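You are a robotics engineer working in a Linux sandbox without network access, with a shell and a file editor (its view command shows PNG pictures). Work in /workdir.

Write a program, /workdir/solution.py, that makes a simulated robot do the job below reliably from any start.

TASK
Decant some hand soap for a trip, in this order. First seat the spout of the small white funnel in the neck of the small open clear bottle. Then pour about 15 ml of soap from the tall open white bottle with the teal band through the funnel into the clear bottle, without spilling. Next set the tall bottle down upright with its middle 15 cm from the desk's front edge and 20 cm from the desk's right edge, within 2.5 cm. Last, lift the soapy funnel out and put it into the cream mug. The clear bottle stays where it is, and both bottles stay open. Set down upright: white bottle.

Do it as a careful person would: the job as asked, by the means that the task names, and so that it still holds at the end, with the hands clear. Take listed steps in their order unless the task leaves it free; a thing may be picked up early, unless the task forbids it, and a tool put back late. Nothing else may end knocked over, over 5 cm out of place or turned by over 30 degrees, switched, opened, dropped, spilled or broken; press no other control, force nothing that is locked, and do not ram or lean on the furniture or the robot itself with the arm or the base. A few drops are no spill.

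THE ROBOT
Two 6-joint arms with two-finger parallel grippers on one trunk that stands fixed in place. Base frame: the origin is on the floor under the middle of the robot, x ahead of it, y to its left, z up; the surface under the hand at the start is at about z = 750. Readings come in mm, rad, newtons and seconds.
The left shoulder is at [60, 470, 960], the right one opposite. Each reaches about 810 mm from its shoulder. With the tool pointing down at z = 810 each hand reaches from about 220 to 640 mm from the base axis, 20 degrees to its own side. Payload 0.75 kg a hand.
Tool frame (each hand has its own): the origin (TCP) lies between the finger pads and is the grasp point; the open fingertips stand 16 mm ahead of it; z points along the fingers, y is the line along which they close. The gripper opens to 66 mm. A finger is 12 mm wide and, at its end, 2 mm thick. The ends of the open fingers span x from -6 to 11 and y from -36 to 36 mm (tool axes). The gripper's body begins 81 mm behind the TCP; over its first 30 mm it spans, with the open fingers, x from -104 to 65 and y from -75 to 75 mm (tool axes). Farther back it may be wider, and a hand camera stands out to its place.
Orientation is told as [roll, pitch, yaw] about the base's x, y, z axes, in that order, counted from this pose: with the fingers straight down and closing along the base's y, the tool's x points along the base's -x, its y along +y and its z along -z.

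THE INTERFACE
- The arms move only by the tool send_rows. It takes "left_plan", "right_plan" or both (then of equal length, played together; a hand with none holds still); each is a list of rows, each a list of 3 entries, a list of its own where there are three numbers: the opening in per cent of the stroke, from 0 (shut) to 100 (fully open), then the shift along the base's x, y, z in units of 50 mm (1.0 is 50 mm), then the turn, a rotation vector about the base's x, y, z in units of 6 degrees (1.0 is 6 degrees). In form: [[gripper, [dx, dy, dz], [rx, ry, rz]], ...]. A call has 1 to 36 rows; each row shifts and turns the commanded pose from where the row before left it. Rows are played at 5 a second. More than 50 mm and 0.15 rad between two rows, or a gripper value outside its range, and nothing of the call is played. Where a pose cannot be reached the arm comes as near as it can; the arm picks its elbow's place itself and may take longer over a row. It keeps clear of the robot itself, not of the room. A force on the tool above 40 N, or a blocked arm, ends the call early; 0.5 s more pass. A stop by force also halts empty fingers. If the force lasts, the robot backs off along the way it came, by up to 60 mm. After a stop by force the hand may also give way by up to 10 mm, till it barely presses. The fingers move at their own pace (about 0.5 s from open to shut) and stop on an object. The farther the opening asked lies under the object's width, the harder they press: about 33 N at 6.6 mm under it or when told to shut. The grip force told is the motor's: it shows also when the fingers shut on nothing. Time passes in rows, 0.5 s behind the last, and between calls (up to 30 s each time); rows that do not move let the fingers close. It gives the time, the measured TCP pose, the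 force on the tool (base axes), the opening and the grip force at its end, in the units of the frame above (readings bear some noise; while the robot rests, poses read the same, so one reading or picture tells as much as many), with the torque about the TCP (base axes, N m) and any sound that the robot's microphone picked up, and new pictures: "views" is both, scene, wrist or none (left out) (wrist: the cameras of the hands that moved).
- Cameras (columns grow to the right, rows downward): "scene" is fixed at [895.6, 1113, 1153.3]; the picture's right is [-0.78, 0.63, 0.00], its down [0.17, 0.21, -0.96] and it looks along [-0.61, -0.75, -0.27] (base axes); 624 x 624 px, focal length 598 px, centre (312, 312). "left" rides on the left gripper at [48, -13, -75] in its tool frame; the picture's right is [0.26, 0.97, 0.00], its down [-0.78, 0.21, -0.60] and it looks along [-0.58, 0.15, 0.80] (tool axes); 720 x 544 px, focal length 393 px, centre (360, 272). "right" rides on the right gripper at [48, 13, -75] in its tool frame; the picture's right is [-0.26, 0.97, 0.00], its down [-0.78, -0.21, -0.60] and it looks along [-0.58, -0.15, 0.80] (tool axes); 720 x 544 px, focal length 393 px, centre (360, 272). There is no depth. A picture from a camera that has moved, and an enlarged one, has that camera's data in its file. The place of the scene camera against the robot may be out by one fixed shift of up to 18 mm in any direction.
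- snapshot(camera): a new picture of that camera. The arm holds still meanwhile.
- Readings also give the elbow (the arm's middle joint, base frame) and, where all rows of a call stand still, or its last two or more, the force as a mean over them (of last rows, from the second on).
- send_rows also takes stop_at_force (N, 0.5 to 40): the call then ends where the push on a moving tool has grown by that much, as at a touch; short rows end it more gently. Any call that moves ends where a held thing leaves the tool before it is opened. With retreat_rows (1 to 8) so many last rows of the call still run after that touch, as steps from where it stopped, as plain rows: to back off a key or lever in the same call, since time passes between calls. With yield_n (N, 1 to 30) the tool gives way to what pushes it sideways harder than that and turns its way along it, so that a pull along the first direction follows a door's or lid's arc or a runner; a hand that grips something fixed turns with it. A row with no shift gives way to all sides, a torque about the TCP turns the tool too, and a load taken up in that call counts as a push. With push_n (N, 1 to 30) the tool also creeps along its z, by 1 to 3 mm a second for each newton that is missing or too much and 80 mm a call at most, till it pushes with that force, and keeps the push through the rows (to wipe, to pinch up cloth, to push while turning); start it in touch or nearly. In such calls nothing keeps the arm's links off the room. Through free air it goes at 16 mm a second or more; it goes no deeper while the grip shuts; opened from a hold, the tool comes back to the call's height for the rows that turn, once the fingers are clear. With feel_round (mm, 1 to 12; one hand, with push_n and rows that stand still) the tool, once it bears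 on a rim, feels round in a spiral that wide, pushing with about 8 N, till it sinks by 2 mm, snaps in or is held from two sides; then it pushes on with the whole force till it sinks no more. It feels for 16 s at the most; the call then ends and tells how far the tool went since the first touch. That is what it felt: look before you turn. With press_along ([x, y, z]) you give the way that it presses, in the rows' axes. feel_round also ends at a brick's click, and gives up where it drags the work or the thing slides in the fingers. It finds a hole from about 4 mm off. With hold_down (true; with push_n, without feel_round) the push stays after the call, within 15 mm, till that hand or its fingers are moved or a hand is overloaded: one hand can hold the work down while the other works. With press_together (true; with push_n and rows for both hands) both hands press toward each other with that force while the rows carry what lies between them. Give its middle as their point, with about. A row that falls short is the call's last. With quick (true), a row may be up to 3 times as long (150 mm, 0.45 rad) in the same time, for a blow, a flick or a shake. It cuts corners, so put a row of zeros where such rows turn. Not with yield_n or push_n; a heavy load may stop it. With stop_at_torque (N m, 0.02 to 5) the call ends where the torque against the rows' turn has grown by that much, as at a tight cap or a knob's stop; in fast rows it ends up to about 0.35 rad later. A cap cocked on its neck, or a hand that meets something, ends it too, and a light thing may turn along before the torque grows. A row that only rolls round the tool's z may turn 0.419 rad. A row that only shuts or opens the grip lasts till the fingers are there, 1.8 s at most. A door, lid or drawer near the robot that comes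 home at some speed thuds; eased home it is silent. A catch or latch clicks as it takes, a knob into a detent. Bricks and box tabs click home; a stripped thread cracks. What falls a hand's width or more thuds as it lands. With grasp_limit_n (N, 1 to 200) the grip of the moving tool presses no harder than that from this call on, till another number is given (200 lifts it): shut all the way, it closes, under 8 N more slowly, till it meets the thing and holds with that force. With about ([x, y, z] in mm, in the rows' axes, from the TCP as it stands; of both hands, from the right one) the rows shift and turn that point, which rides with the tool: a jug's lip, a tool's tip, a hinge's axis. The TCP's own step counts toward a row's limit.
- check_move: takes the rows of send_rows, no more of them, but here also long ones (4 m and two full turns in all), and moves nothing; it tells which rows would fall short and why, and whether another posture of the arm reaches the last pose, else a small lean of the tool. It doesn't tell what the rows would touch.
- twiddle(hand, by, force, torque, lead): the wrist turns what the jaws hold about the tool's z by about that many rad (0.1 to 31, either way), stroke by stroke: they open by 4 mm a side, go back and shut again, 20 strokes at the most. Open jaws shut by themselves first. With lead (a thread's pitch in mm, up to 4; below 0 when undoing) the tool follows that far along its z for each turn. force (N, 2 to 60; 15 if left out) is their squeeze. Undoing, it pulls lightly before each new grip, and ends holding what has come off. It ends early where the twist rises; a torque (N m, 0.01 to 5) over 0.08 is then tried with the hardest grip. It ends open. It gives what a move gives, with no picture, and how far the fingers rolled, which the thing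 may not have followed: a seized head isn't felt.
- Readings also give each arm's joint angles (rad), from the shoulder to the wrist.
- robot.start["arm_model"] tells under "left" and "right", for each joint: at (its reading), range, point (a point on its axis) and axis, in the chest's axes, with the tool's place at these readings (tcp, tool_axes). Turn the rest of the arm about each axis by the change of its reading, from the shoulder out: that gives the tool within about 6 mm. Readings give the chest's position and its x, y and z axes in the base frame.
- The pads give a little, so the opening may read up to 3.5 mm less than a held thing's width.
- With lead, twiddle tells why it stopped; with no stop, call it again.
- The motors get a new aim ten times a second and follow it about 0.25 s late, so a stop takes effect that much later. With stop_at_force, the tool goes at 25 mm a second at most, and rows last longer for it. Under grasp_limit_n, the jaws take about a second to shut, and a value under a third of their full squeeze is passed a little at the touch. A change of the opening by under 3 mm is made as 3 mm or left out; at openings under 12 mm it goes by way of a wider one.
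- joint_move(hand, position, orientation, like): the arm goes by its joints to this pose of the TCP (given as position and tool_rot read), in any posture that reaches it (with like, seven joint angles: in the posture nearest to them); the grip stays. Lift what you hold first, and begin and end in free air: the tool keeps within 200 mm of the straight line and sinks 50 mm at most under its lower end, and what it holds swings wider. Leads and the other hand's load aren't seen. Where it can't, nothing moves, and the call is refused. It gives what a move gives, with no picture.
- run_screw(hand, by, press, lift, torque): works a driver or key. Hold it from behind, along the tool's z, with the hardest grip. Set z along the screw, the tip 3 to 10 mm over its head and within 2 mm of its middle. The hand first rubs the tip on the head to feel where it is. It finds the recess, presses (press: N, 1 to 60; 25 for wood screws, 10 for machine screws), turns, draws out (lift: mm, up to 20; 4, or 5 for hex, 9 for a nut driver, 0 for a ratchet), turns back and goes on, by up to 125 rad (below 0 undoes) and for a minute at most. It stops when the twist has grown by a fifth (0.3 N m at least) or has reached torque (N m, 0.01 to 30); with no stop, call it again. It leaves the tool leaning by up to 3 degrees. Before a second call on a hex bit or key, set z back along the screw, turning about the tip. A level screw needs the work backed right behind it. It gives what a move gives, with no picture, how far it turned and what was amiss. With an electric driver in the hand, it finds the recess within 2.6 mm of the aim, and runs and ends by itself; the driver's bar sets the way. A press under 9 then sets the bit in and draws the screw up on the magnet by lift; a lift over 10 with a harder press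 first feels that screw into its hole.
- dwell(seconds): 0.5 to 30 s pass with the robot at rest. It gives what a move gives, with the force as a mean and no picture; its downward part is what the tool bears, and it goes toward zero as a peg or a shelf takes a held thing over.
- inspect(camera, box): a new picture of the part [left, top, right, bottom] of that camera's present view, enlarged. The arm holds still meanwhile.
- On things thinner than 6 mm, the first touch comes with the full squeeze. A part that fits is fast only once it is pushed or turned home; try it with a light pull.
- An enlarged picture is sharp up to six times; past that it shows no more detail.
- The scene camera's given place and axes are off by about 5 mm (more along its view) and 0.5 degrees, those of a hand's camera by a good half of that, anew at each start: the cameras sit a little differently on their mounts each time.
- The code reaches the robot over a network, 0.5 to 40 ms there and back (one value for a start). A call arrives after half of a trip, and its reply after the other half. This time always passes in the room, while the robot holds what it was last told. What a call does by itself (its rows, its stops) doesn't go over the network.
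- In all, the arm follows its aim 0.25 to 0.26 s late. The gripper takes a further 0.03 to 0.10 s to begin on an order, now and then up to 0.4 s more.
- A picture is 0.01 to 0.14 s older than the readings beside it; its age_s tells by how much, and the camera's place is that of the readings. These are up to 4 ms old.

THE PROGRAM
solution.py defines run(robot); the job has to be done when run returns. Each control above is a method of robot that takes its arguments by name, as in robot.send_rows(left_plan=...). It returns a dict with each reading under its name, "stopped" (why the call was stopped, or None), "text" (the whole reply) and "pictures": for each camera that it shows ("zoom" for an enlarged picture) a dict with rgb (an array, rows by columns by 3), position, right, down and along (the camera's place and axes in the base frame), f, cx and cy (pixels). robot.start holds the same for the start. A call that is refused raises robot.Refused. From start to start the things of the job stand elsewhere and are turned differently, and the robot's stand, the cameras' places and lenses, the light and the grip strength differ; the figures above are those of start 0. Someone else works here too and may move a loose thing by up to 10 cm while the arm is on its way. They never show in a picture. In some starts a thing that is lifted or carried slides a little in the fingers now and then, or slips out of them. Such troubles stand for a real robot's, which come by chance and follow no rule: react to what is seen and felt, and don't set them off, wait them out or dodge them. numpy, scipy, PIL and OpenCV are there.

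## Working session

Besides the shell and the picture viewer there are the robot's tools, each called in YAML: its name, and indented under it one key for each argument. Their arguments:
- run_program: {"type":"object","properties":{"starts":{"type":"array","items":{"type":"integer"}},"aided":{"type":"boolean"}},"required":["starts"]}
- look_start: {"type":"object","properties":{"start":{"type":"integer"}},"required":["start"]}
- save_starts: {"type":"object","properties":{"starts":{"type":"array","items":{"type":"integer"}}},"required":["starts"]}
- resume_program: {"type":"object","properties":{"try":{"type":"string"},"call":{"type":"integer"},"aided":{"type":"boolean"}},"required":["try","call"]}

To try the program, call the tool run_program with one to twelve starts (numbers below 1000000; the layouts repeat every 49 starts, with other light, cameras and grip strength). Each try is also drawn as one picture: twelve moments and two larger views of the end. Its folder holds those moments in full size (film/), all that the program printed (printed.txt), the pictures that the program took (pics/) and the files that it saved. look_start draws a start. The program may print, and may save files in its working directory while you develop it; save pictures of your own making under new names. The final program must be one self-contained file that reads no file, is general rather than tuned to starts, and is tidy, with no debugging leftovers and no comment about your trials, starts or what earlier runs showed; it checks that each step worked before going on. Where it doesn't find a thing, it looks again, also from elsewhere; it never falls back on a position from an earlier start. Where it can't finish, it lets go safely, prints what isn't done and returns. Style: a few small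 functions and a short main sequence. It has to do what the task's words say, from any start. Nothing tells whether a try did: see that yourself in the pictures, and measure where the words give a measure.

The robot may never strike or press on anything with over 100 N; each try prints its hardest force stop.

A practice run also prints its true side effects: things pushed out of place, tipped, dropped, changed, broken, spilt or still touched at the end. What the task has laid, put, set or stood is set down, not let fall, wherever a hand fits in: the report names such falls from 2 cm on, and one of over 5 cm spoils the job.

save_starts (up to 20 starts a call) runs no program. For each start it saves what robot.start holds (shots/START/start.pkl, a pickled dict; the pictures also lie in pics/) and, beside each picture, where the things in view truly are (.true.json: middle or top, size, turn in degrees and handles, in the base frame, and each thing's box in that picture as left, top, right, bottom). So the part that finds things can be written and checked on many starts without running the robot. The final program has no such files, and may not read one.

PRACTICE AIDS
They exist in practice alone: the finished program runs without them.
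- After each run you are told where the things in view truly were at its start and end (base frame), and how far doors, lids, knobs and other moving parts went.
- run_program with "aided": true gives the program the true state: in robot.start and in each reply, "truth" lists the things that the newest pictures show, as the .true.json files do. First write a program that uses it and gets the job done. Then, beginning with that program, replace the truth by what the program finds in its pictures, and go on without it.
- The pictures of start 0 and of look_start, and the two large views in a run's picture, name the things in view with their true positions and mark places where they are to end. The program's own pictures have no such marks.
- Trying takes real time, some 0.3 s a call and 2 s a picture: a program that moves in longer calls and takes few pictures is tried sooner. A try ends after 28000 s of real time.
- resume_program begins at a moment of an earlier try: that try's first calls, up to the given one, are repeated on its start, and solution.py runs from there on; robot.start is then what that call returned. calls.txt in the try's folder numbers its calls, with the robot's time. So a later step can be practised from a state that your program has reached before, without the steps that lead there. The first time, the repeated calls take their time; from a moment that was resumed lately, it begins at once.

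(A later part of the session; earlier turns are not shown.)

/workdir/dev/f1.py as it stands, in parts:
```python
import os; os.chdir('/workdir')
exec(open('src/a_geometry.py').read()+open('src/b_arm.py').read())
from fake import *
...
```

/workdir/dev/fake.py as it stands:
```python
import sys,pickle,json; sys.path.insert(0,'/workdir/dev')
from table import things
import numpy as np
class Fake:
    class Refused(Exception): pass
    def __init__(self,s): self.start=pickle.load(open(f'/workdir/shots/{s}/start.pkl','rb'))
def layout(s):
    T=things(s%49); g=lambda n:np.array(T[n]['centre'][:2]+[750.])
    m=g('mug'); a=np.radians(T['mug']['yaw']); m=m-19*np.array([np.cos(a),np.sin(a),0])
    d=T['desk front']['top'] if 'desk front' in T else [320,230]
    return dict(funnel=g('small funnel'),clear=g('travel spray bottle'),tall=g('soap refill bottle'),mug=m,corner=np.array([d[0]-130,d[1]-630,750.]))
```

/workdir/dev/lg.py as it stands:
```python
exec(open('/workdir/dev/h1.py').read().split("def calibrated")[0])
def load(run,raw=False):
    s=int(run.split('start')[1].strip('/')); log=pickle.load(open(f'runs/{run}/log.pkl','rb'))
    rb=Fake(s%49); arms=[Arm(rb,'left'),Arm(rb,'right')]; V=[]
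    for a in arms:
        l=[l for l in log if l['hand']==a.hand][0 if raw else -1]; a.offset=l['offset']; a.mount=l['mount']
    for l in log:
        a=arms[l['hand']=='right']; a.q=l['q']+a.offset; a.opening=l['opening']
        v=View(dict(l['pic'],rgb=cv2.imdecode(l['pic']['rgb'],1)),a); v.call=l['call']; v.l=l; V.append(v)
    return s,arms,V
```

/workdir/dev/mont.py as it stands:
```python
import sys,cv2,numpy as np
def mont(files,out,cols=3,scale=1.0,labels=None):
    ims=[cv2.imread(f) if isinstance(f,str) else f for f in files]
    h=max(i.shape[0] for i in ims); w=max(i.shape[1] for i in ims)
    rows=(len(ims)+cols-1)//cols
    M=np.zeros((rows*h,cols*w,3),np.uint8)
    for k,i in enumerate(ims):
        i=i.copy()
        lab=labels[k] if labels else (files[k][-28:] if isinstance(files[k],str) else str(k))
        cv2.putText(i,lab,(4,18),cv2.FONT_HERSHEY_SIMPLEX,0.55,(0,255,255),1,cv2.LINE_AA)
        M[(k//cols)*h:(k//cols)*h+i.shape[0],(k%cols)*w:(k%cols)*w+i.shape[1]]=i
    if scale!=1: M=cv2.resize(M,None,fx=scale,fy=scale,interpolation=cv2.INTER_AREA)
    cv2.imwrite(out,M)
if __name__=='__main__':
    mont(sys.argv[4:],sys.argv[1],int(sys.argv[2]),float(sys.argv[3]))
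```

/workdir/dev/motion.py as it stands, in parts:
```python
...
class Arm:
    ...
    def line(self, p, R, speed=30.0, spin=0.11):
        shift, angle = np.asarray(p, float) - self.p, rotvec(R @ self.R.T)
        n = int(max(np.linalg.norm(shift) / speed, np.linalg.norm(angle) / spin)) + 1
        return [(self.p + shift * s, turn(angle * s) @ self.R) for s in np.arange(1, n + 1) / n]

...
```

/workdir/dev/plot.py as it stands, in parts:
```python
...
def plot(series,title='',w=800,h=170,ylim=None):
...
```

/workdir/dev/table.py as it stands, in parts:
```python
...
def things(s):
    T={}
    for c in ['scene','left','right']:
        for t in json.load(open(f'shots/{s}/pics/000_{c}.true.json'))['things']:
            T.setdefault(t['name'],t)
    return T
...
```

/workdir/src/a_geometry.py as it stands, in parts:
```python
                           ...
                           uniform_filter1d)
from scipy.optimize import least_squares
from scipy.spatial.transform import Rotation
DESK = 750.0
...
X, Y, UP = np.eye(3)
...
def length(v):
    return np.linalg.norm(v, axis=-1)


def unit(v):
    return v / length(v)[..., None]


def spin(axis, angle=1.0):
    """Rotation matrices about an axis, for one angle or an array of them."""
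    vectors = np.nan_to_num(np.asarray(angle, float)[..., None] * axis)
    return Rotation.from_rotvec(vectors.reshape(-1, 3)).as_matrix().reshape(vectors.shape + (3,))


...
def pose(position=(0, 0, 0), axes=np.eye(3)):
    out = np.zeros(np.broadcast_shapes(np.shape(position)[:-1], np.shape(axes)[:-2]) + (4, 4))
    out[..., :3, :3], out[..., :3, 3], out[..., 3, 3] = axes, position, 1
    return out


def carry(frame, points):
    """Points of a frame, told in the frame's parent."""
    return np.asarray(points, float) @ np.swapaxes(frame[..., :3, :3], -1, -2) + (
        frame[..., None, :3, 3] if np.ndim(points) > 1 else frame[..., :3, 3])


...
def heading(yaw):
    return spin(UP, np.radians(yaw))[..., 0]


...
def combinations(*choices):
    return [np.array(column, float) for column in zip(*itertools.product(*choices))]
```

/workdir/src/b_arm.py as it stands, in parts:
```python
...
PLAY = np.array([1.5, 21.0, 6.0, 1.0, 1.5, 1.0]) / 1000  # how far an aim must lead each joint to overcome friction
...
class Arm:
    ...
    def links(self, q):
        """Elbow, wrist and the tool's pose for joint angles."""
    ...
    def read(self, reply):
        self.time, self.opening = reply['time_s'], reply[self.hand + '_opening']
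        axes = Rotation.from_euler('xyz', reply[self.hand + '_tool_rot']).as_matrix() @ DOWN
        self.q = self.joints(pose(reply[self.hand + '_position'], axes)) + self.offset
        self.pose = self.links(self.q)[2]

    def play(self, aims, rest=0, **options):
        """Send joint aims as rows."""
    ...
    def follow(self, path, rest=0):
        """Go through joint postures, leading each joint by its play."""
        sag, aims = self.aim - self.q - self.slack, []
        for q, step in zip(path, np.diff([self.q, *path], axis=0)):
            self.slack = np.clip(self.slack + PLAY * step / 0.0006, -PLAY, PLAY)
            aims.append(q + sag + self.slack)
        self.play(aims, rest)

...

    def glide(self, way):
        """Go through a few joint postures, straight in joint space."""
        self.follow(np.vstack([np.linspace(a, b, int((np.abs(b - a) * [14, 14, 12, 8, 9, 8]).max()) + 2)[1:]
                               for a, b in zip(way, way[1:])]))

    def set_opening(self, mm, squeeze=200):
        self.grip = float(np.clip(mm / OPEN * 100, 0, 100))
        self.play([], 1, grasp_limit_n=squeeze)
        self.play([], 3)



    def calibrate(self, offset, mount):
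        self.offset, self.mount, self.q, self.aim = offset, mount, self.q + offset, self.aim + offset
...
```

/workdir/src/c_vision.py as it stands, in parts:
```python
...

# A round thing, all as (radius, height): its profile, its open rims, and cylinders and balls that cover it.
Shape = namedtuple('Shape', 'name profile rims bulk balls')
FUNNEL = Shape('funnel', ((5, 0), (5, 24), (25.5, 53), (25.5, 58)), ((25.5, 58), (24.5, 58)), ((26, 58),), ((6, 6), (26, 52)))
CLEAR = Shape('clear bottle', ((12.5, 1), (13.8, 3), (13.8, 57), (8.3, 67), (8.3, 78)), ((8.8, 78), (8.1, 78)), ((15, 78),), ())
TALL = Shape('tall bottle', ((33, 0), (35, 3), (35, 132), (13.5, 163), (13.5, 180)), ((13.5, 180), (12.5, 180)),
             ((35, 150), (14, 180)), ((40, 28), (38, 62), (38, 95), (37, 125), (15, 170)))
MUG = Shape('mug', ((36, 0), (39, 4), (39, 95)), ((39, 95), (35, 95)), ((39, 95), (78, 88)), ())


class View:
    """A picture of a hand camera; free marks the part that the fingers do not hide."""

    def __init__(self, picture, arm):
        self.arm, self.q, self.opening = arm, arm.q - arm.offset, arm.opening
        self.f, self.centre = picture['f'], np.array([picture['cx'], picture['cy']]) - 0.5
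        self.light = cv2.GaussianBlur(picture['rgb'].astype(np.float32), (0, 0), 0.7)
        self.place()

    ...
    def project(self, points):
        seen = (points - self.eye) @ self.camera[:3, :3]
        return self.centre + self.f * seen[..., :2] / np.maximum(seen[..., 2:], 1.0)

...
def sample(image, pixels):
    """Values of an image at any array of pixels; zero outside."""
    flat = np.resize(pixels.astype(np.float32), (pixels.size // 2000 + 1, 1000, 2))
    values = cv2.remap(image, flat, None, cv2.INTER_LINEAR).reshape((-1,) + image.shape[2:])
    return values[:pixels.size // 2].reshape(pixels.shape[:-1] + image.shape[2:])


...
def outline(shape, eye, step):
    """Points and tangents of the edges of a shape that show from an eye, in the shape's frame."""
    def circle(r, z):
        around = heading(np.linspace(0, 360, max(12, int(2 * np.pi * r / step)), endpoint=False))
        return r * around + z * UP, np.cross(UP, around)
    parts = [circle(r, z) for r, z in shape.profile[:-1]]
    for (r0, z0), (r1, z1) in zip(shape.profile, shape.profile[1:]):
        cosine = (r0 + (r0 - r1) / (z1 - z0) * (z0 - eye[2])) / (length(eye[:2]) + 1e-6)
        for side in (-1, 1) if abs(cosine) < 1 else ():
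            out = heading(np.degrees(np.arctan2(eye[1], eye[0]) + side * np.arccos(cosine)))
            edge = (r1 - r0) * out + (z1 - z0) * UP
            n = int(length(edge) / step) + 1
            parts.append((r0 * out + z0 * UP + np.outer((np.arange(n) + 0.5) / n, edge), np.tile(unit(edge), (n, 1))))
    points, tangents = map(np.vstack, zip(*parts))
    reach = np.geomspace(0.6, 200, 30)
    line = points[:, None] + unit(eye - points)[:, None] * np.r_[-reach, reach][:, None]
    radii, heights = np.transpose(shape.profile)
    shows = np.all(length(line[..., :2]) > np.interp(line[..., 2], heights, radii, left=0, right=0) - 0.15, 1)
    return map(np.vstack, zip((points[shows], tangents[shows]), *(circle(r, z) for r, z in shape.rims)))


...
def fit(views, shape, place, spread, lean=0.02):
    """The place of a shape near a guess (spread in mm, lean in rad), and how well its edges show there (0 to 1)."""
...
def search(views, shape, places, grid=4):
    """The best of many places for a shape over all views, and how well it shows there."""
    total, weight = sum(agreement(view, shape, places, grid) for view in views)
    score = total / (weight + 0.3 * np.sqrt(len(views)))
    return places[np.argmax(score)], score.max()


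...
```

```bash
cd /workdir; cat runs/027_start20/notes.txt; cat dev/h1.py; cat dev/plot.py; ls runs/027_start20 runs/027_start20/pics; cat runs/027_start20/printed.txt
```

```text
  1       true funnel [262.0, 74.0, 779.0] 0
  1       true clear [447.0, -9.0, 789.0] 0
  1       true tall [366.0, -166.0, 840.0] 0
  1       true mug [314.0, 237.0, 797.0] 0
 26 calibration 1.13 [ 1.1  0.2  0.  -1.4 -2.5  1.1] [-1.2  0.  -0.1  1.2  1.5  1.5]
 26 corner [ 170. -402.  750.] 0.53
 26 search tall bottle [ 364. -168.  750.] ax[0. 0.] 0.56
 26 search mug [312. 220. 750.] ax[0. 0.] 0.34
 26 search clear bottle [448. -12. 750.] ax[0. 0.] 0.44
 26 search funnel [264.  72. 750.] ax[0. 0.] 0.54
 26 viewpoint right -20.00 30.00 220.00 19.00 33.56
 28 see clear bottle [441.9  -9.9 752.9] ax[-0.5 -0.1] 0.49
 28 viewpoint right 60.00 44.00 264.00 19.00 33.28
 30 see clear bottle [446.3 -14.8 754.2] ax[-0.8 -1.3] 0.53
 31 viewpoint left -170.00 35.00 220.00 19.00 30.39
 33 see funnel [268.5  73.5 751.9] ax[0.4 0.6] 0.65
 33 viewpoint left -80.00 41.00 220.00 19.00 29.97
 35 see funnel [264.6  77.4 752. ] ax[0.  0.3] 0.60
 36 viewpoint left -180.00 56.00 220.00 19.00 8.43
 38 see mug [313.3 218.4 749.4] ax[ 0.7 -0.4] 0.48
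 38 viewpoint left 90.00 56.00 220.00 19.00 8.58
 41 see mug [314.7 219.8 750.1] ax[-0.8 -2.2] 0.50
 42 viewpoint right -20.00 30.00 300.00 19.00 13.22
 44 see tall bottle [ 363.8 -168.2  751.2] ax[-0.8  0.2] 0.64
 44 viewpoint right 70.00 30.00 300.00 19.00 13.18
 46 see tall bottle [ 364.7 -169.6  750.9] ax[0.1 0.3] 0.60
import os,glob,time; os.chdir('/workdir')
exec(''.join(open(f).read() for f in sorted(glob.glob('src/[abc]_*.py'))))
from fake import *
from mont import mont
np.set_printoptions(precision=1,suppress=True,linewidth=200)
SH=dict(funnel=FUNNEL,clear=CLEAR,tall=TALL,mug=MUG)
def overlay(v,items,k=1):
    im=cv2.resize(np.clip(v.light[...,::-1],0,255).astype(np.uint8),None,fx=k,fy=k,interpolation=cv2.INTER_CUBIC).copy()
    for shape,f in items:
        pts,_=outline(shape,carry(np.linalg.inv(f),v.eye),2.0)
        for x,y in (v.project(carry(f,pts))+0.5)*k-0.5: cv2.circle(im,(int(round(x)),int(round(y))),1 if k>2 else 0,(0,255,0),-1)
    return im
def calibrated(f):
    s=int(f.split('start')[1].split('/')[0]); log=pickle.load(open(f,'rb'))
    rb=Fake(s%49); arms=[Arm(rb,'left'),Arm(rb,'right')]
    for a,l in zip(arms,log): a.mount=np.linalg.inv(l['pose'])@picture_pose(l['pic'])
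    V=[]
    for l in log:
        a=arms[l['hand']=='right']; a.q=l['q']; a.opening=l['opening']; V.append(View(l['pic'],a))
    return s,arms,V,calibrate(arms,V)
if __name__=='__main__':
  for f in sorted(glob.glob(sys.argv[1]+'*/log.pkl')):
    t=time.time(); s,arms,V,med=calibrated(f); P=layout(s)
    print(s,round(time.time()-t,1),round(med,2),*[np.degrees(a.offset) for a in arms])
    xs,ys=combinations(np.arange(200,660,4),np.arange(-330,520,4)); places=pose(np.c_[xs,ys,0*xs+DESK])
    o='    '
    for n,sh in SH.items():
        t=time.time(); sc=search(V,sh,places,4); d=length(places[:,:3,3]-P[n]); k=np.argmax(np.where(d<10,sc,-9)); j=np.argmax(np.where(d>25,sc,-9))
        o+=f'{n} {sc[k]:.2f} {places[k,:2,3]-P[n][:2]} false {sc[j]:.2f} {places[j,:2,3]} ({time.time()-t:.0f}s) | '
    print(o)
import cv2,numpy as np
COL=[(200,0,0),(0,0,220),(0,150,0),(0,140,200),(180,0,180),(0,0,0)]
def plot(series,title='',w=800,h=170,ylim=None):
    im=np.full((h,w,3),255,np.uint8); series=[(np.arange(len(s)),np.array(s,float)) if not isinstance(s,tuple) else (np.array(s[0],float),np.array(s[1],float)) for s in series]
    X=np.concatenate([s[0] for s in series]);Y=np.concatenate([s[1] for s in series])
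    x0,x1=np.nanmin(X),np.nanmax(X)+1e-9; y0,y1=ylim or (np.nanmin(Y),np.nanmax(Y)+1e-9)
    for y in np.linspace(y0,y1,5):
        py=int(h-14-(y-y0)/(y1-y0)*(h-28)); cv2.line(im,(40,py),(w,py),(220,220,220)); cv2.putText(im,'%.3g'%y,(0,py+4),0,0.36,(0,0,0))
    for x in np.linspace(x0,x1,6): cv2.putText(im,'%.4g'%x,(int(30+(x-x0)/(x1-x0)*(w-65)),h-2),0,0.36,(0,0,0))
    for k,(x,y) in enumerate(series):
        ok=np.isfinite(y); p=np.c_[40+(x-x0)/(x1-x0)*(w-50),h-14-(np.clip(y,y0,y1)-y0)/(y1-y0)*(h-28)][ok].astype(np.int32)
        cv2.polylines(im,[p],False,COL[k%6],1,cv2.LINE_AA)
        for q in p: cv2.circle(im,tuple(int(v) for v in q),1,COL[k%6],-1)
    cv2.putText(im,title,(50,11),0,0.42,(0,0,0)); return im
runs/027_start20:
calls.txt
film
film.png
log.pkl
notes.txt
pics
play.pkl
printed.txt
solution.py

runs/027_start20/pics:
000_left.json
000_left.png
000_right.json
000_right.png
000_scene.json
000_scene.png
005_left.json
005_left.png
008_left.json
008_left.png
010_left.json
010_left.png
013_left.json
013_left.png
016_left.json
016_left.png
018_left.json
018_left.png
021_right.json
021_right.png
023_right.json
023_right.png
026_right.json
026_right.png
028_right.json
028_right.png
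031_right.json
031_right.png
033_right.json
033_right.png
036_zoom.json
036_zoom.png
038_zoom.json
038_zoom.png
042_zoom.json
042_zoom.png
045_zoom.json
045_zoom.png
049_zoom.json
049_zoom.png
053_zoom.json
053_zoom.png
057_zoom.json
057_zoom.png
060_zoom.json
060_zoom.png
```

```bash
cd /workdir/dev; cat > p1.py <<'E'
import pickle,numpy as np,cv2
from plot import plot
D=pickle.load(open('../runs/027_start20/play.pkl','rb')); A=np.array([d[0] for d in D]);Q=np.array([d[1] for d in D])
rows=[]
for j in range(6):
    rows.append(np.hstack([plot([((A[k*53:k*53+53,j]-A[k*53,j])*1000,(Q[k*53:k*53+53,j]-A[k*53,j])*1000)],f'j{j} posture {k}',w=400,h=170) for k in range(3)]))
cv2.imwrite('m.png',np.vstack(rows))
E
python3 p1.py
```

```text
(no output)
```

View /workdir/dev/m.png

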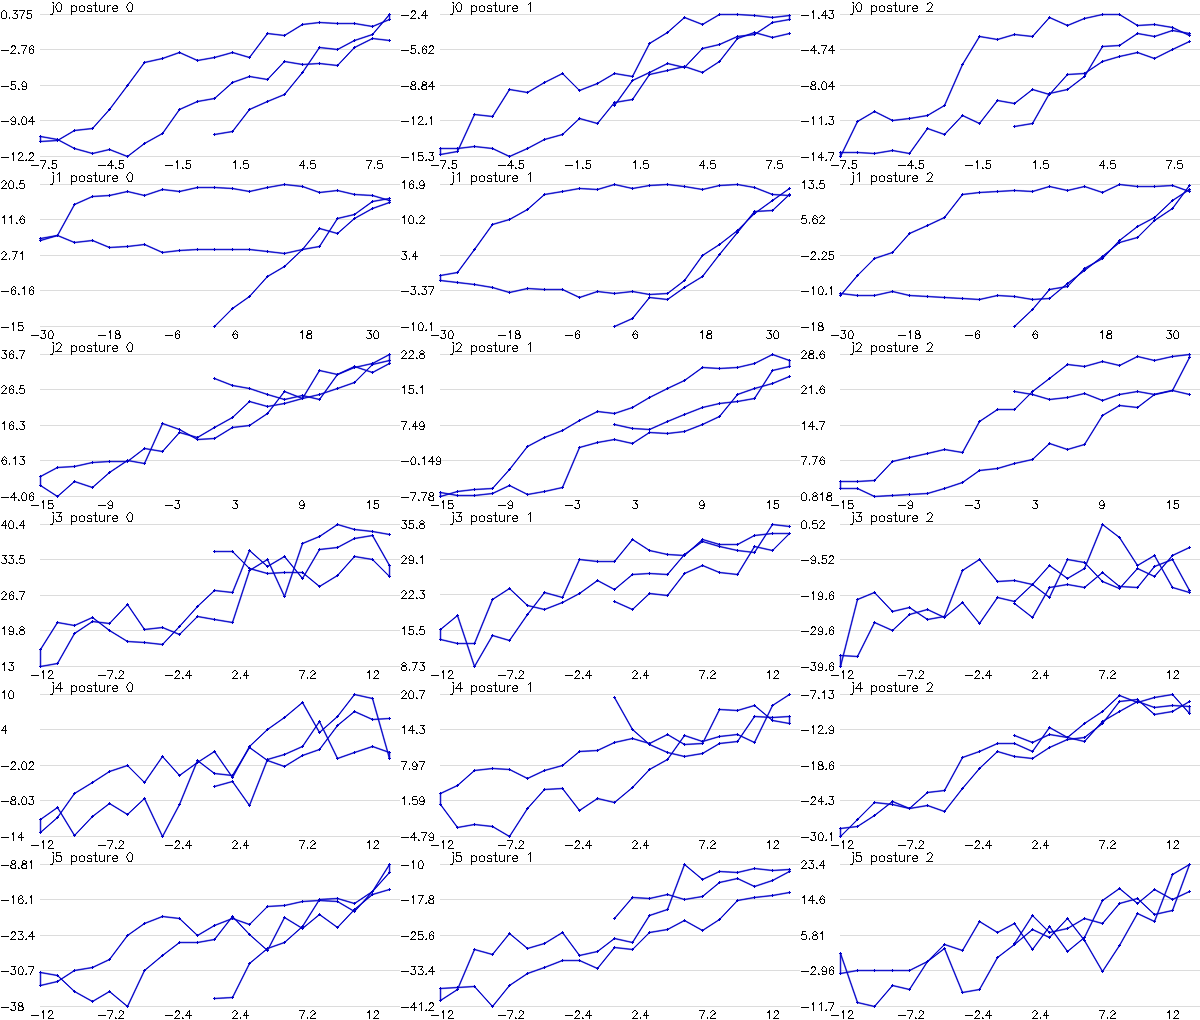

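```bash
cd /workdir/dev; cat > p2.py <<'E'
exec(open('/workdir/dev/lg.py').read())
s,arms,V=load('027_start20'); s2,arms2,V2=load('027_start3')
print([ (v.call,round(v.f)) for v in V],[ (v.call,round(v.f)) for v in V2])
ims=[]
for v in V[12:14]+V2[12:14]:
    im=np.clip(v.light[...,::-1],0,255).astype(np.uint8); ims.append(im[:,180:540])
cv2.imwrite('dev/m.png',np.hstack(ims))
E
python3 p2.py
```

```text
[(4, 393), (6, 393), (8, 393), (10, 393), (12, 393), (14, 393), (16, 393), (18, 393), (20, 393), (22, 393), (24, 393), (26, 393), (28, 1075), (30, 1304), (33, 1195), (35, 1273), (38, 767), (41, 792), (44, 772), (46, 846)] [(4, 393), (6, 393), (8, 393), (10, 393), (12, 393), (14, 393), (16, 393), (18, 393), (20, 393), (22, 393), (24, 393), (26, 393), (28, 1144), (30, 1208), (33, 1289)]
```

View /workdir/dev/m.png

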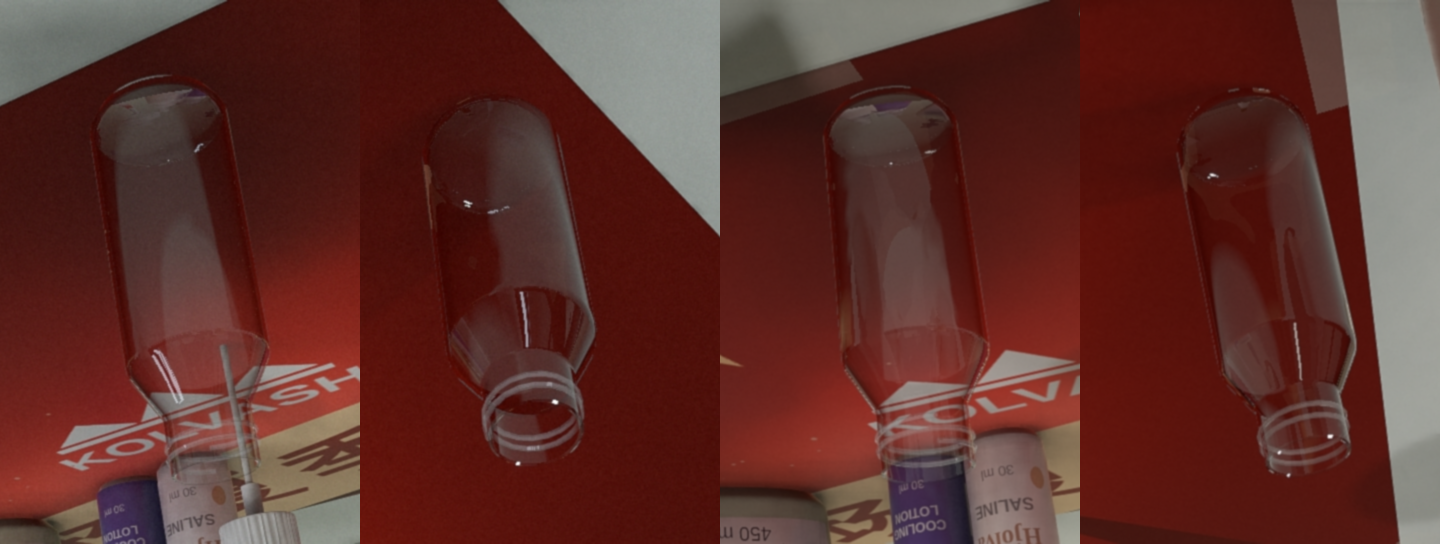

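```bash
cd /workdir/dev; grep -A12 '"travel spray bottle"' ../shots/20/pics/000_right.true.json | tr -d ' \n' | head -c 600; echo; cat > p3.py <<'E'
exec(open('/workdir/dev/lg.py').read())
s,arms,V=load('027_start20'); s2,arms2,V2=load('027_start3')
C=Shape('c',((12.5,0.5),(14.2,3),(14.2,57),(8.6,67),(8.6,78)),((8.6,67),),((15,78),),())
ims=[]
for ss,v in [(s,v) for v in V[12:14]]+[(s2,v) for v in V2[12:14]]:
    P=pose(np.r_[layout(ss)['clear'][:2],DESK])
    p,sc=fit([v],C,P,5,0.01); p,sc=fit([v],C,p,2,0.005); print(p[:3,3]-P[:3,3],p[:2,2]*100,sc)
    e=carry(np.linalg.inv(p),v.eye); a=np.arctan2(e[1],e[0]); d=length(e[:2])
    z=np.arange(84,-6,-0.125)[:,None]; r=np.arange(-18,18,0.125)[None]
    ang=a+np.sign(r)*np.arccos(np.abs(r)/d)
    pts=np.stack(np.broadcast_arrays(np.abs(r)*np.cos(ang),np.abs(r)*np.sin(ang),z),-1)
    im=sample(v.light,v.project(carry(p,pts.reshape(-1,3))).reshape(pts.shape[:2]+(2,)))
    im=np.clip(im[...,::-1]*1.8,0,255).astype(np.uint8).copy()
    for zz in range(0,81,10): cv2.line(im,(0,(84-zz)*8),(12,(84-zz)*8),(0,255,0))
    for rr,zz in C.profile:
        for sg in(-1,1): cv2.circle(im,(int((18+sg*rr)*8),int((84-zz)*8)),1,(0,255,0),-1)
    ims.append(im)
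cv2.imwrite('dev/m.png',np.hstack(ims))
E
python3 p3.py
```

```text
{"time_s":0.0,"things":[{"name":"smallfunnel","centre":[262.0,74.0,779.0],"size":[52.0,49.0,58.0],"yaw":-82.0,"tilt":0,"foot_top_z":[750.0,808.0],"box":[593,0,647,11]},{"name":"travelspraybottle","centre":[447.0,-9.0,789.0],"size":[29.0,29.0,78.0],"yaw":-26.0,"tilt":0,"foot_top_z":[750.0,828.0],"box":[489,200,526,255]},{"name":"soaprefillbottle","centre":[366.0,-166.0,840.0],"size":[70.0,70.0,180.0],"yaw":113.0,"tilt":0,"foot_top_z":[750.0,930.0],"box":[276,144,371,301]},{"name":"deskfront","top":[270.0,230.0,750.0],"size":[1160.0,230.0],"yaw":-90.0},{"name":"mug","centre":[314.0,237.0,797.0],
[ 0.2 -3.2  1. ] [-0.8 -0. ] 0.6147284874549279
[ 2.2 -2.2 -2. ] [-0.1 -0.6] 0.518859727042062
[ 1.8 -2.9  1.1] [-0.2 -0.4] 0.5954148105290382
[-0.1  2.2 -1. ] [0.7 1. ] 0.5175103967840021
```

View /workdir/dev/m.png

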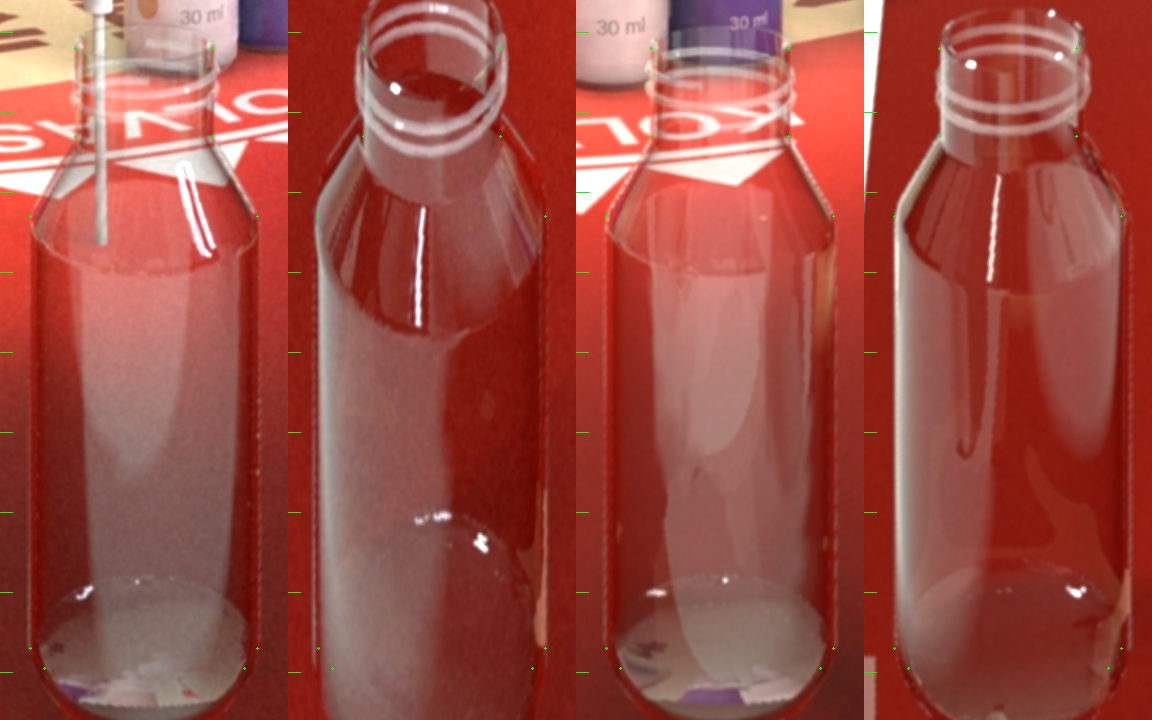

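```bash
cd /workdir/dev; cat f2.py; echo ------; cat t10.py; echo ------; cat sim.py sim2.py; echo -----; cat fake.py; tail -5 ../runs/026_start3/calls.txt | cut -c1-200
```

```text
exec(open('/workdir/dev/f1.py').read().split("if __name__")[0])
def hold(yaw,lean): return pose([0,0,171])@backed(pose(axes=tool(yaw,lean)),8)
def tipped(mouth,h,tilt):
    d=heading(h)[:,None]; tilt=np.asarray(tilt,float)
    lip=mouth+np.multiply.outer(40+np.maximum(70-tilt,0)*0.7,UP)-d*np.maximum(50-tilt,0)[:,None]*0.8
    return pose(lip,spin(np.cross(UP,d),np.radians(tilt)))@pose(-13.5*d-180*UP)
Y_=np.arange(-60,151,5.)
for s in range(49):
    P=layout(s); rb=Fake(s); o=f'{s:2d}'; A=Arm(rb,'right')
    for side in (1,-1):
      lean=85
      G=hold(Y_,lean)
      pick=pose(P['tall'])@G; put=pose(P['corner']+[150,200,0])@G
      ap=lambda g:np.stack([raised(backed(g,60),40),backed(g,45),g,raised(g,40)],-3)
      A.load=np.zeros((0,4))
      m1=margin(P,A,ap(pick),['tall']);m3=margin(P,A,ap(put),['tall'])
      fr=tipped(P['clear']+110*UP,Y_+side*80,np.arange(0,111,10))@G[:,None]
      m2=margin(P,A,fr,['tall','funnel'],27)
      k=m2.argmax(); q=A.joints(fr[k]); sg=np.sign(q[0,3])
      m1=np.where(np.sign(A.joints(pick)[:,3])==sg,m1,-99); m3=np.where(np.sign(A.joints(put)[:,3])==sg,m3,-99)
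      rg=lambda m:f'{m.max():3.0f}[{Y_[m>15].min():.0f},{Y_[m>15].max():.0f}]' if m.max()>15 else f'{m.max():3.0f}'
      o+=f' | pick {rg(m1)} pour {rg(m2)} put {rg(m3)}'
    az=lambda p:int(np.degrees(np.arctan2(*(p-A.shoulder)[1::-1])))
    print(o,az(P['tall']),az(P['clear']),az(P['corner']+[150,200,0]))
------
from t7 import *
CLEAR = Shape([(12.5, 1), (13.8, 3), (13.8, 57), (8.3, 67), (8.3, 78)], [(8.8, 78), (8.1, 78)])
ref=loadv(sorted(glob.glob('runs/018_start1/pics/*zoom.png'))[8])
c=fit([ref],CLEAR,[441,-27,751],[6,6,4],lean=0.03)
def tint(v):
    l=np.log(v.light+12); return l[...,1]-(l[...,0]+l[...,2])/2
def level(v,ref,c,R=10.3):
    side=unit(np.cross(c.axis,c.foot-ref.eye)); back=np.cross(side,c.axis)
    z=np.arange(0,60,.25); a=np.radians(np.r_[-60:-14:5,15:61:5]); 
    pts=c.foot+z[:,None,None]*c.axis+R*(np.sin(a)[:,None]*side+np.cos(a)[:,None]*back)
    d=np.median(sample(tint(v)-tint(ref),ref.project(pts)),1)
    return z,d
fs=sorted(glob.glob('runs/018_start1/pics/*zoom.png'))[9:]+sorted(glob.glob('runs/019_start1/pics/*zoom.png'))[:6]+sorted(glob.glob('runs/020_start1/pics/*zoom.png'))
from plot import plot
S=[level(loadv(f),ref,c) for f in fs]
cv2.imwrite('dev/m.png',np.vstack([plot(S[:6],'018 x3, 019 x3',1000,250),plot(S[6:],'019 x3, 020 x3',1000,250)]))
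for z,d in S[-3:]:
    g=-np.gradient(gaussian_filter1d(d,2)); g[z<20]=0; print(z[np.argmax(g)])
------
"""Kinematic stand-in for the robot, to check planning code offline."""
import os,glob,time; os.chdir('/workdir')
exec(''.join(open(f).read() for f in sorted(glob.glob('src/[a-e]_*.py'))))
from fake import *
np.set_printoptions(precision=1,suppress=True,linewidth=200)
def note(*a): pass
PLAY=PLAY*0
class Kin(Fake):
    def __init__(self,s):
        super().__init__(s); self.state={k:v for k,v in self.start.items()}; self.rows=0
    def send_rows(self,left_plan=None,right_plan=None,**k):
        for h,plan in (('left',left_plan),('right',right_plan)):
            for g,d,r in plan or []:
                self.rows+=1
                self.state[h+'_position']=np.add(self.state[h+'_position'],np.multiply(d,50))
                self.state[h+'_tool_rot']=(Rotation.from_rotvec(np.radians(np.multiply(r,6)))*Rotation.from_euler('xyz',self.state[h+'_tool_rot'])).as_euler('xyz')
                self.state[h+'_opening']=g*.66
        return dict(self.state,stopped=None)
    def snapshot(self,camera): return self.start
if __name__=='__main__':
    for s in range(0,49,4):
        room=Room(Kin(s)); t=time.time()
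        for shift in (0,40,-35):
            for arm in room.arms[::-1]: room.park(arm)
            for arm,post in itertools.product(room.arms,SURVEY):
                try: room.park(arm,shift,post)
                except Trouble as e: print(s,shift,post,e)
        print(s,room.robot.rows,round(time.time()-t,1))
exec(open('/workdir/dev/sim.py').read().split("if __name__")[0])
OUT=[]
def note(*a):
    if a[0] in('viewpoint','funnel grip','plan'): OUT.append(' '.join(f'{v:.0f}' if isinstance(v,float) else str(v)[:4] for v in a))
Room.look=lambda self,arm,points=None: View(self.robot.start['pictures'][arm.hand],arm)
def fit(views,shape,place,spread,lean=0): return place,1.0
_so=Arm.set_opening
def so(self,mm,squeeze=200):
    _so(self,mm if mm else (51 if squeeze<20 else 27),squeeze)
Arm.set_opening=so
def setup(s):
    room=Room(Kin(s)); P=layout(s)
    for a in room.arms[::-1]: room.park(a)
    room.places={TALL:pose(P['tall']),MUG:pose(P['mug']),CLEAR:pose(P['clear']),FUNNEL:pose(P['funnel'])}; room.corner=P['corner']
    return room
if __name__=='__main__':
  for s in range(49):
    room=setup(s); OUT.clear(); t=time.time()
    try: seat_funnel(room)
    except Trouble as e: OUT.append('!! '+str(e))
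    print(s,' | '.join(OUT))
-----
import sys,pickle,json; sys.path.insert(0,'/workdir/dev')
from table import things
import numpy as np
class Fake:
    class Refused(Exception): pass
    def __init__(self,s): self.start=pickle.load(open(f'/workdir/shots/{s}/start.pkl','rb'))
def layout(s):
    T=things(s%49); g=lambda n:np.array(T[n]['centre'][:2]+[750.])
    m=g('mug'); a=np.radians(T['mug']['yaw']); m=m-19*np.array([np.cos(a),np.sin(a),0])
    d=T['desk front']['top'] if 'desk front' in T else [320,230]
    return dict(funnel=g('small funnel'),clear=g('travel spray bottle'),tall=g('soap refill bottle'),mug=m,corner=np.array([d[0]-130,d[1]-630,750.]))
75 113.4 s inspect
76 114.7 s send_rows
77 114.8 s inspect
78 116.7 s send_rows
79 116.7 s inspect
```

```bash
cd /workdir; python3 - <<'E'
import re
def sub(f,a,b):
    s=open(f).read(); assert s.count(a)==1,(f,a,s.count(a)); open(f,'w').write(s.replace(a,b))
sub('src/a_geometry.py','import least_squares','import least_squares, lsq_linear')
sub('src/b_arm.py','''        self.play([], 3)



''','''        self.play([], 3)

''')
sub('src/b_arm.py','''    def glide(self, way):''','''    def nudge(self, point, shift):
        """Shift a point of the tool a little without turning back the shoulder or the elbow, which have much play."""
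        frames = self.links(self.q + np.eye(6) / 1000)[2] @ np.linalg.inv(self.pose)
        slopes = np.c_[carry(frames, point) - point, 40 * Rotation.from_matrix(frames[:, :3, :3]).as_rotvec()].T * 1000
        going = self.slack * (PLAY > 0.003)
        step = lsq_linear(slopes, np.r_[shift, 0, 0, 0], (np.where(going > 0, 0, -1), np.where(going < 0, 0, 1))).x
        self.follow([self.q + step])

    def glide(self, way):''')
s=open('src/c_vision.py').read()
a=s.index('# A round thing'); b=s.index('class View')
s=s[:a]+'''# A round thing, all as (radius, height): its profile, its open rims, and cylinders and balls that cover it.
# Of a clear wall both faces show: walls tells how far inside the profile.
Shape = namedtuple('Shape', 'name profile rims bulk balls walls', defaults=((), (0,)))
FUNNEL = Shape('funnel', ((5, 0), (5, 24), (25.5, 53), (25.5, 58)), ((25.5, 58), (24.5, 58)), ((26, 58),), ((6, 6), (26, 52)))
CLEAR = Shape('clear bottle', ((12.8, 0.5), (14.5, 3), (14.5, 56), (8.9, 66.5), (8.9, 78)), (), ((15, 78),), walls=(0, 0.8))
TALL = Shape('tall bottle', ((33, 0), (35, 3), (35, 132), (13.5, 163), (13.5, 180)), ((13.5, 180), (12.5, 180)),
             ((35, 150), (14, 180)), ((40, 28), (38, 62), (38, 95), (37, 125), (15, 170)))
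MUG = Shape('mug', ((36, 0), (39, 4), (39, 95)), ((39, 95), (35, 95)), ((39, 95), (78, 88)))


'''+s[b:]
open('src/c_vision.py','w').write(s)
sub('src/c_vision.py','''    return map(np.vstack, zip((points[shows], tangents[shows]), *(circle(r, z) for r, z in shape.rims)))''',
'''    faces = [((points - wall * unit(points * [1, 1, 0]))[shows], tangents[shows]) for wall in shape.walls]
    return map(np.vstack, zip(*faces, *(circle(r, z) for r, z in shape.rims)))''')
E
cd dev; cat > p3.py <<'E'
exec(open('/workdir/dev/lg.py').read())
def unwrap(v,p,top=84,bot=-6,k=6,R=18):
    e=carry(np.linalg.inv(p),v.eye); a=np.arctan2(e[1],e[0]); d=length(e[:2])
    z=np.arange(top,bot,-1/k)[:,None]; r=np.arange(-R,R,1/k)[None]
    ang=a+np.sign(r)*np.arccos(np.abs(r)/d)
    pts=np.stack(np.broadcast_arrays(np.abs(r)*np.cos(ang),np.abs(r)*np.sin(ang),z),-1)
    im=sample(v.light,v.project(carry(p,pts.reshape(-1,3))).reshape(pts.shape[:2]+(2,)))
    im=np.clip(im[...,::-1]*1.6,0,255).astype(np.uint8).copy()
    for rr,zz in CLEAR.profile:
        for sg in(-1,1): cv2.circle(im,(int(round((R+sg*rr)*k)),int((top-zz)*k)),1,(0,255,0),-1)
    return im
if __name__=='__main__':
  ims=[]
  for run,idx in (('027_start20',[12,13]),('027_start3',[12,13]),('026_start12',[-1,-12]),('026_start3',[-1])):
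    s,arms,V=load(run)
    for i in idx:
        v=V[i]; P=pose(np.r_[layout(s)['clear'][:2],DESK]); o=[]
        for d in ([0,0,0],[4,-3,2],[-3,-4,-3],[-3,4,3]):
            p,sc=fit([v],CLEAR,pose(d)@P,5,0.015); o.append(f'{carry(p,78*UP)-P[:3,3]} {sc:.2f}')
        print(*o,p[:2,2]*100); ims.append(unwrap(v,p))
  cv2.imwrite('dev/m.png',np.hstack(ims))
  for run in sorted(glob.glob('runs/02[67]_*')):
    s,arms,V=load(run[5:]); x,y=combinations(range(180,660,4),range(-380,540,4)); pl=pose(np.c_[x,y,0*x+DESK]); P=layout(s)['clear']
    near=length(pl[:,:3,3]-P)<25
    p,sc=search(V[:12],CLEAR,pl[near]); print(s,p[:3,3]-P,round(sc,2),round(search(V[:12],CLEAR,pl[~near])[1],2))
E
python3 p3.py
```

```text
[ 3.2 -4.8 76.2] 0.52 [ 3.7 -5.  77.7] 0.56 [ 3.6 -5.  77.7] 0.56 [ 3.6 -5.  77.7] 0.56 [-0.2 -0.4]
[ 0.7 -3.6 78.5] 0.52 [ 0.9 -3.5 79.1] 0.48 [ 0.9 -3.5 79.1] 0.50 [ 1.1 -3.4 79. ] 0.48 [-0.1 -0.9]
[ 5.8 -4.6 78.1] 0.51 [ 5.1 -4.3 78.4] 0.51 [ 5.3 -4.4 76.7] 0.51 [ 5.1 -4.3 78.4] 0.51 [-1.4 -0. ]
[ 0.6  0.3 77.9] 0.51 [ 0.7  0.4 79.1] 0.52 [ 0.7  0.3 79.1] 0.52 [ 0.7  0.6 79.2] 0.51 [ 0.7 -0.6]
[-2.8 -6.8 78.9] 0.52 [-2.5 -6.8 78.7] 0.52 [-2.7 -6.8 78.8] 0.52 [-2.3 -6.7 83.1] 0.38 [0.2 0.6]
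[-2.4 -6.7 78.1] 0.53 [-2.3 -6.6 77.9] 0.54 [-2.6 -6.7 78.3] 0.53 [-2.  -6.6 82.3] 0.39 [0.3 0.5]
[-2.7 -0.8 82.8] 0.52 [-2.7 -6.1 87.5] 0.58 [-2.2 -6.3 78.3] 0.37 [-2.8 -5.7 87.4] 0.56 [-3.7 -0.9]
12 [ 2. -1.  0.] 0.26 0.2
21 [-6. -3.  0.] 0.14 0.18
3 [ 4. -3.  0.] 0.27 0.16
20 [ 1. -3.  0.] 0.41 0.29
3 [ 0. -3.  0.] 0.34 0.2
```

View /workdir/dev/m.png

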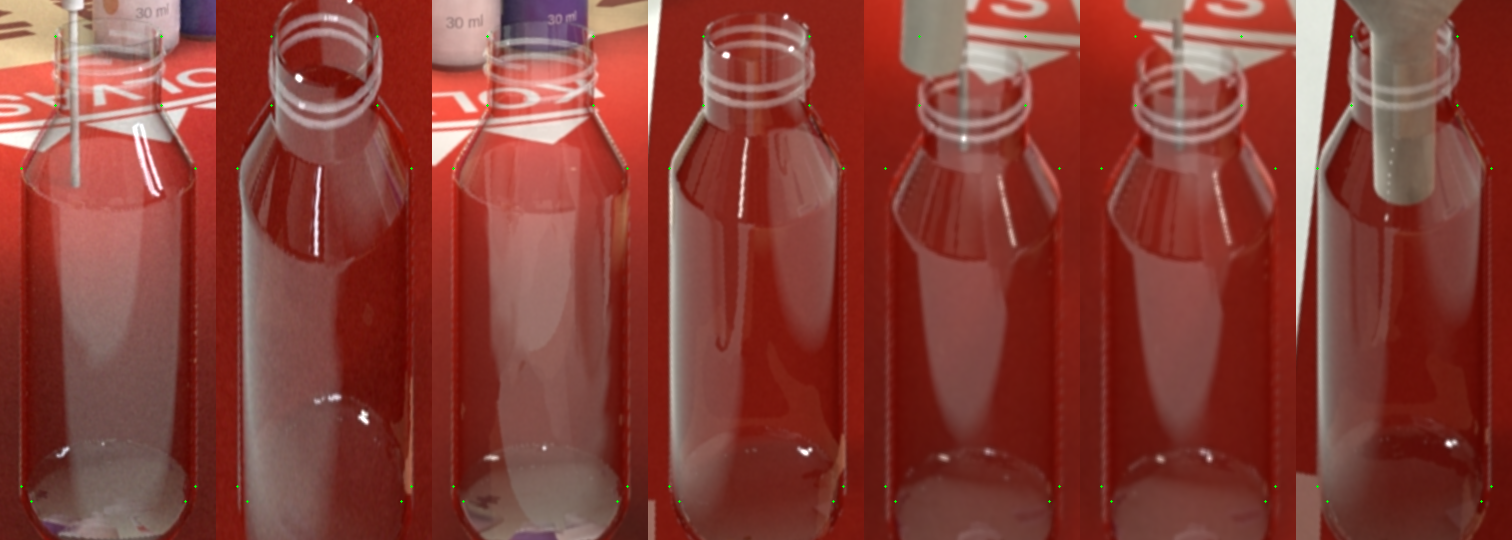

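```bash
cd /workdir/dev; cat > p4.py <<'E'
exec(open('/workdir/dev/p3.py').read().split("if __name__")[0])
ims=[]
for run,idx in (('027_start20',[12,13]),('027_start3',[12,13]),('026_start12',[-12])):
    s,arms,V=load(run)
    for i in idx:
        v=V[i]; P=pose(np.r_[layout(s)['clear'][:2],DESK])
        p,sc=max((fit([v],CLEAR,pose(d)@P,5,0.01) for d in ([0,0,0],[4,-3,2],[-3,-4,-3])),key=lambda t:t[1])
        e=carry(np.linalg.inv(p),v.eye); a0=np.degrees(np.arctan2(e[1],e[0]))
        a=a0+np.arange(-180,180,.5); z=np.arange(80,66,-1/12)
        pts=9.3*heading(a)[None]+z[:,None,None]*UP
        im=sample(v.light,v.project(carry(p,pts.reshape(-1,3))).reshape(pts.shape[:2]+(2,)))
        im=np.clip(im[...,::-1]*1.6,0,255).astype(np.uint8).copy()
        for zz in range(68,80,2): cv2.putText(im,str(zz),(0,(80-zz)*12+4),0,.35,(0,255,0)); cv2.line(im,(355,(80-zz)*12),(365,(80-zz)*12),(0,255,0))
        ims.append(im); print(s,a0,things(s)['travel spray bottle']['yaw'])
cv2.imwrite('dev/m.png',np.vstack(ims))
E
python3 p4.py
```

```text
20 156.5283682616154 -26.0
20 -127.69891592040156 -26.0
3 161.7483095962443 145.0
3 -93.86123990175683 145.0
12 -166.09261314493796 31.0
```

View /workdir/dev/m.png

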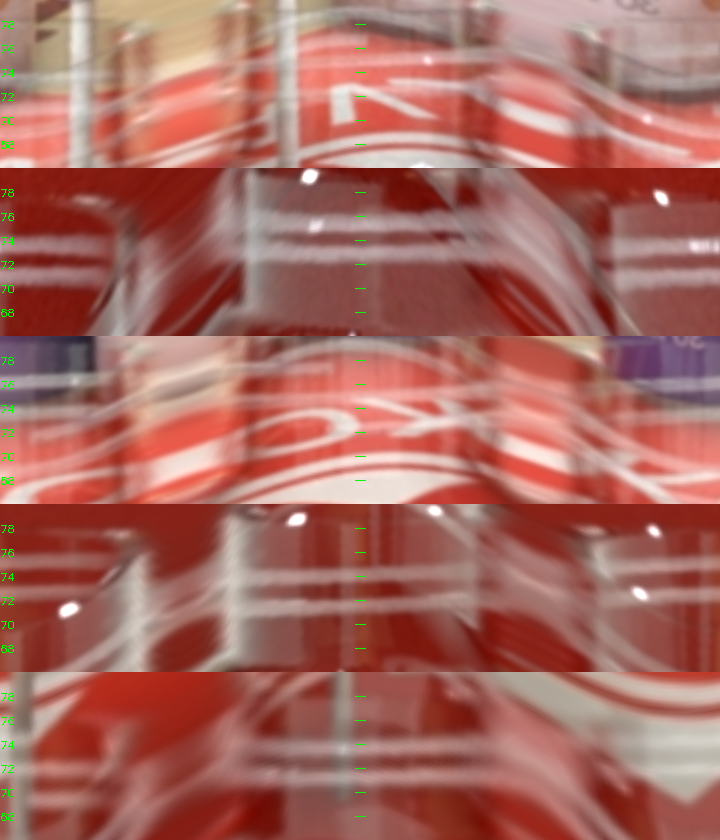

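```bash
cd /workdir; python3 - <<'E'
def sub(f,a,b):
    s=open(f).read(); assert s.count(a)==1,(f,a,s.count(a)); open(f,'w').write(s.replace(a,b))
sub('src/c_vision.py','''    def circle(r, z):
        around = heading(np.linspace(0, 360, max(12, int(2 * np.pi * r / step)), endpoint=False))
        return r * around + z * UP, np.cross(UP, around)
    parts = [circle(r, z) for r, z in shape.profile[:-1]]''','''    def circle(r, z, pitch=0):
        turn = np.linspace(0, 1, max(12, int(2 * np.pi * r / step)), endpoint=False)
        return r * heading(360 * turn) + np.outer(z + pitch * turn, UP), heading(360 * turn + 90)
    parts = [circle(r, z) for r, z in shape.profile[:-1]]''')
sub('src/c_vision.py','*(circle(r, z) for r, z in shape.rims)','*(circle(*rim) for rim in shape.rims)')
sub('src/c_vision.py','''(8.9, 78)), (), ((15, 78),), walls=(0, 0.8))''','''(8.9, 78)),
              tuple((9.3, z, 2.65) for z in (70.55, 71.45, 73.2, 74.1)), ((15, 78),), walls=(0, 0.8))''')
E
cd dev; cat > p5.py <<'E'
exec(open('/workdir/dev/p3.py').read().split("if __name__")[0])
ims=[]
for run,idx in (('027_start20',[12,13]),('027_start3',[12,13]),('026_start12',[-1,-12]),('026_start3',[-1])):
    s,arms,V=load(run)
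    for i in idx:
        v=V[i]; P=pose(np.r_[layout(s)['clear'][:2],DESK]); o=[]; t=time.time()
        for d in ([0,0,0],[4,-3,2],[-3,-4,-3],[-3,4,3]):
            p,sc=max((fit([v],CLEAR,pose(d)@P@pose(axes=spin(UP,a)),5,0.012) for a in np.radians(range(0,360,60))),key=lambda t:t[1])
            o.append(f'{carry(p,78*UP)-P[:3,3]} {sc:.2f} {np.degrees(np.arctan2(p[1,0],p[0,0]))-things(s)["travel spray bottle"]["yaw"]:.0f}')
        print(*o,p[:2,2]*100,round(time.time()-t,1)); ims.append(unwrap(v,p))
cv2.imwrite('dev/m.png',np.hstack(ims))
x,y=combinations(range(180,660,4),range(-380,540,4)); pl=pose(np.c_[x,y,0*x+DESK])
for run in sorted(glob.glob('runs/02[67]_*')):
    s,arms,V=load(run[5:]); P=layout(s)['clear']
    near=length(pl[:,:3,3]-P)<25
    p,sc=search(V[:12],CLEAR,pl[near]); print(s,p[:3,3]-P,round(sc,2),round(search(V[:12],CLEAR,pl[~near])[1],2))
E
python3 p5.py
```

```text
[ 3.8 -5.1 77.4] 0.50 -34 [ 4.5 -5.4 77.5] 0.53 26 [ 3.3 -4.8 77.6] 0.50 26 [ 4.3 -5.3 77.5] 0.52 26 [ 0.7 -0.8] 4.3
[ 0.8 -3.7 79. ] 0.46 -34 [ 1.1 -3.1 79.4] 0.46 146 [ 0.7 -3.8 79.5] 0.45 26 [ 0.6 -3.9 77.5] 0.45 -94 [-1.1 -2. ] 3.2
[ 5.9 -4.6 77.9] 0.50 -325 [ 5.7 -4.5 78.3] 0.50 -265 [ 5.9 -4.6 77.9] 0.50 35 [ 5.7 -4.5 78.3] 0.50 -265 [ 0.8 -0.8] 3.2
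[ 0.6  1.2 78.1] 0.50 -25 [ 0.7  1.2 78.6] 0.50 35 [ 0.7  1.1 78.6] 0.50 35 [ 0.7  1.3 78.5] 0.50 35 [0.6 0.5] 3.2
[-3.  -7.1 78.3] 0.50 -151 [-4.  -7.5 78.3] 0.54 -91 [-4.1 -7.5 78.4] 0.54 -91 [-3.3 -7.1 79.9] 0.47 29 [-1.1  0. ] 2.4
[-3.3 -7.2 77.2] 0.56 -91 [-3.6 -7.3 77.4] 0.55 -91 [-4.  -7.4 77.7] 0.55 -91 [-0.6 -6.2 76.7] 0.51 -211 [-0.1  0.5] 2.8
[-2.8 -5.6 87.3] 0.51 -25 [-2.8 -6.3 87.4] 0.52 -85 [-2.2 -6.5 78.9] 0.32 -265 [-2.8 -5.1 87.4] 0.51 -325 [-3.7  0. ] 3.2
12 [ 2. -1.  0.] 0.3 0.13
21 [-6. -3.  0.] 0.14 0.15
3 [ 4. -3.  0.] 0.34 0.14
20 [ 1. -3.  0.] 0.46 0.16
3 [ 0. -3.  0.] 0.36 0.12
```

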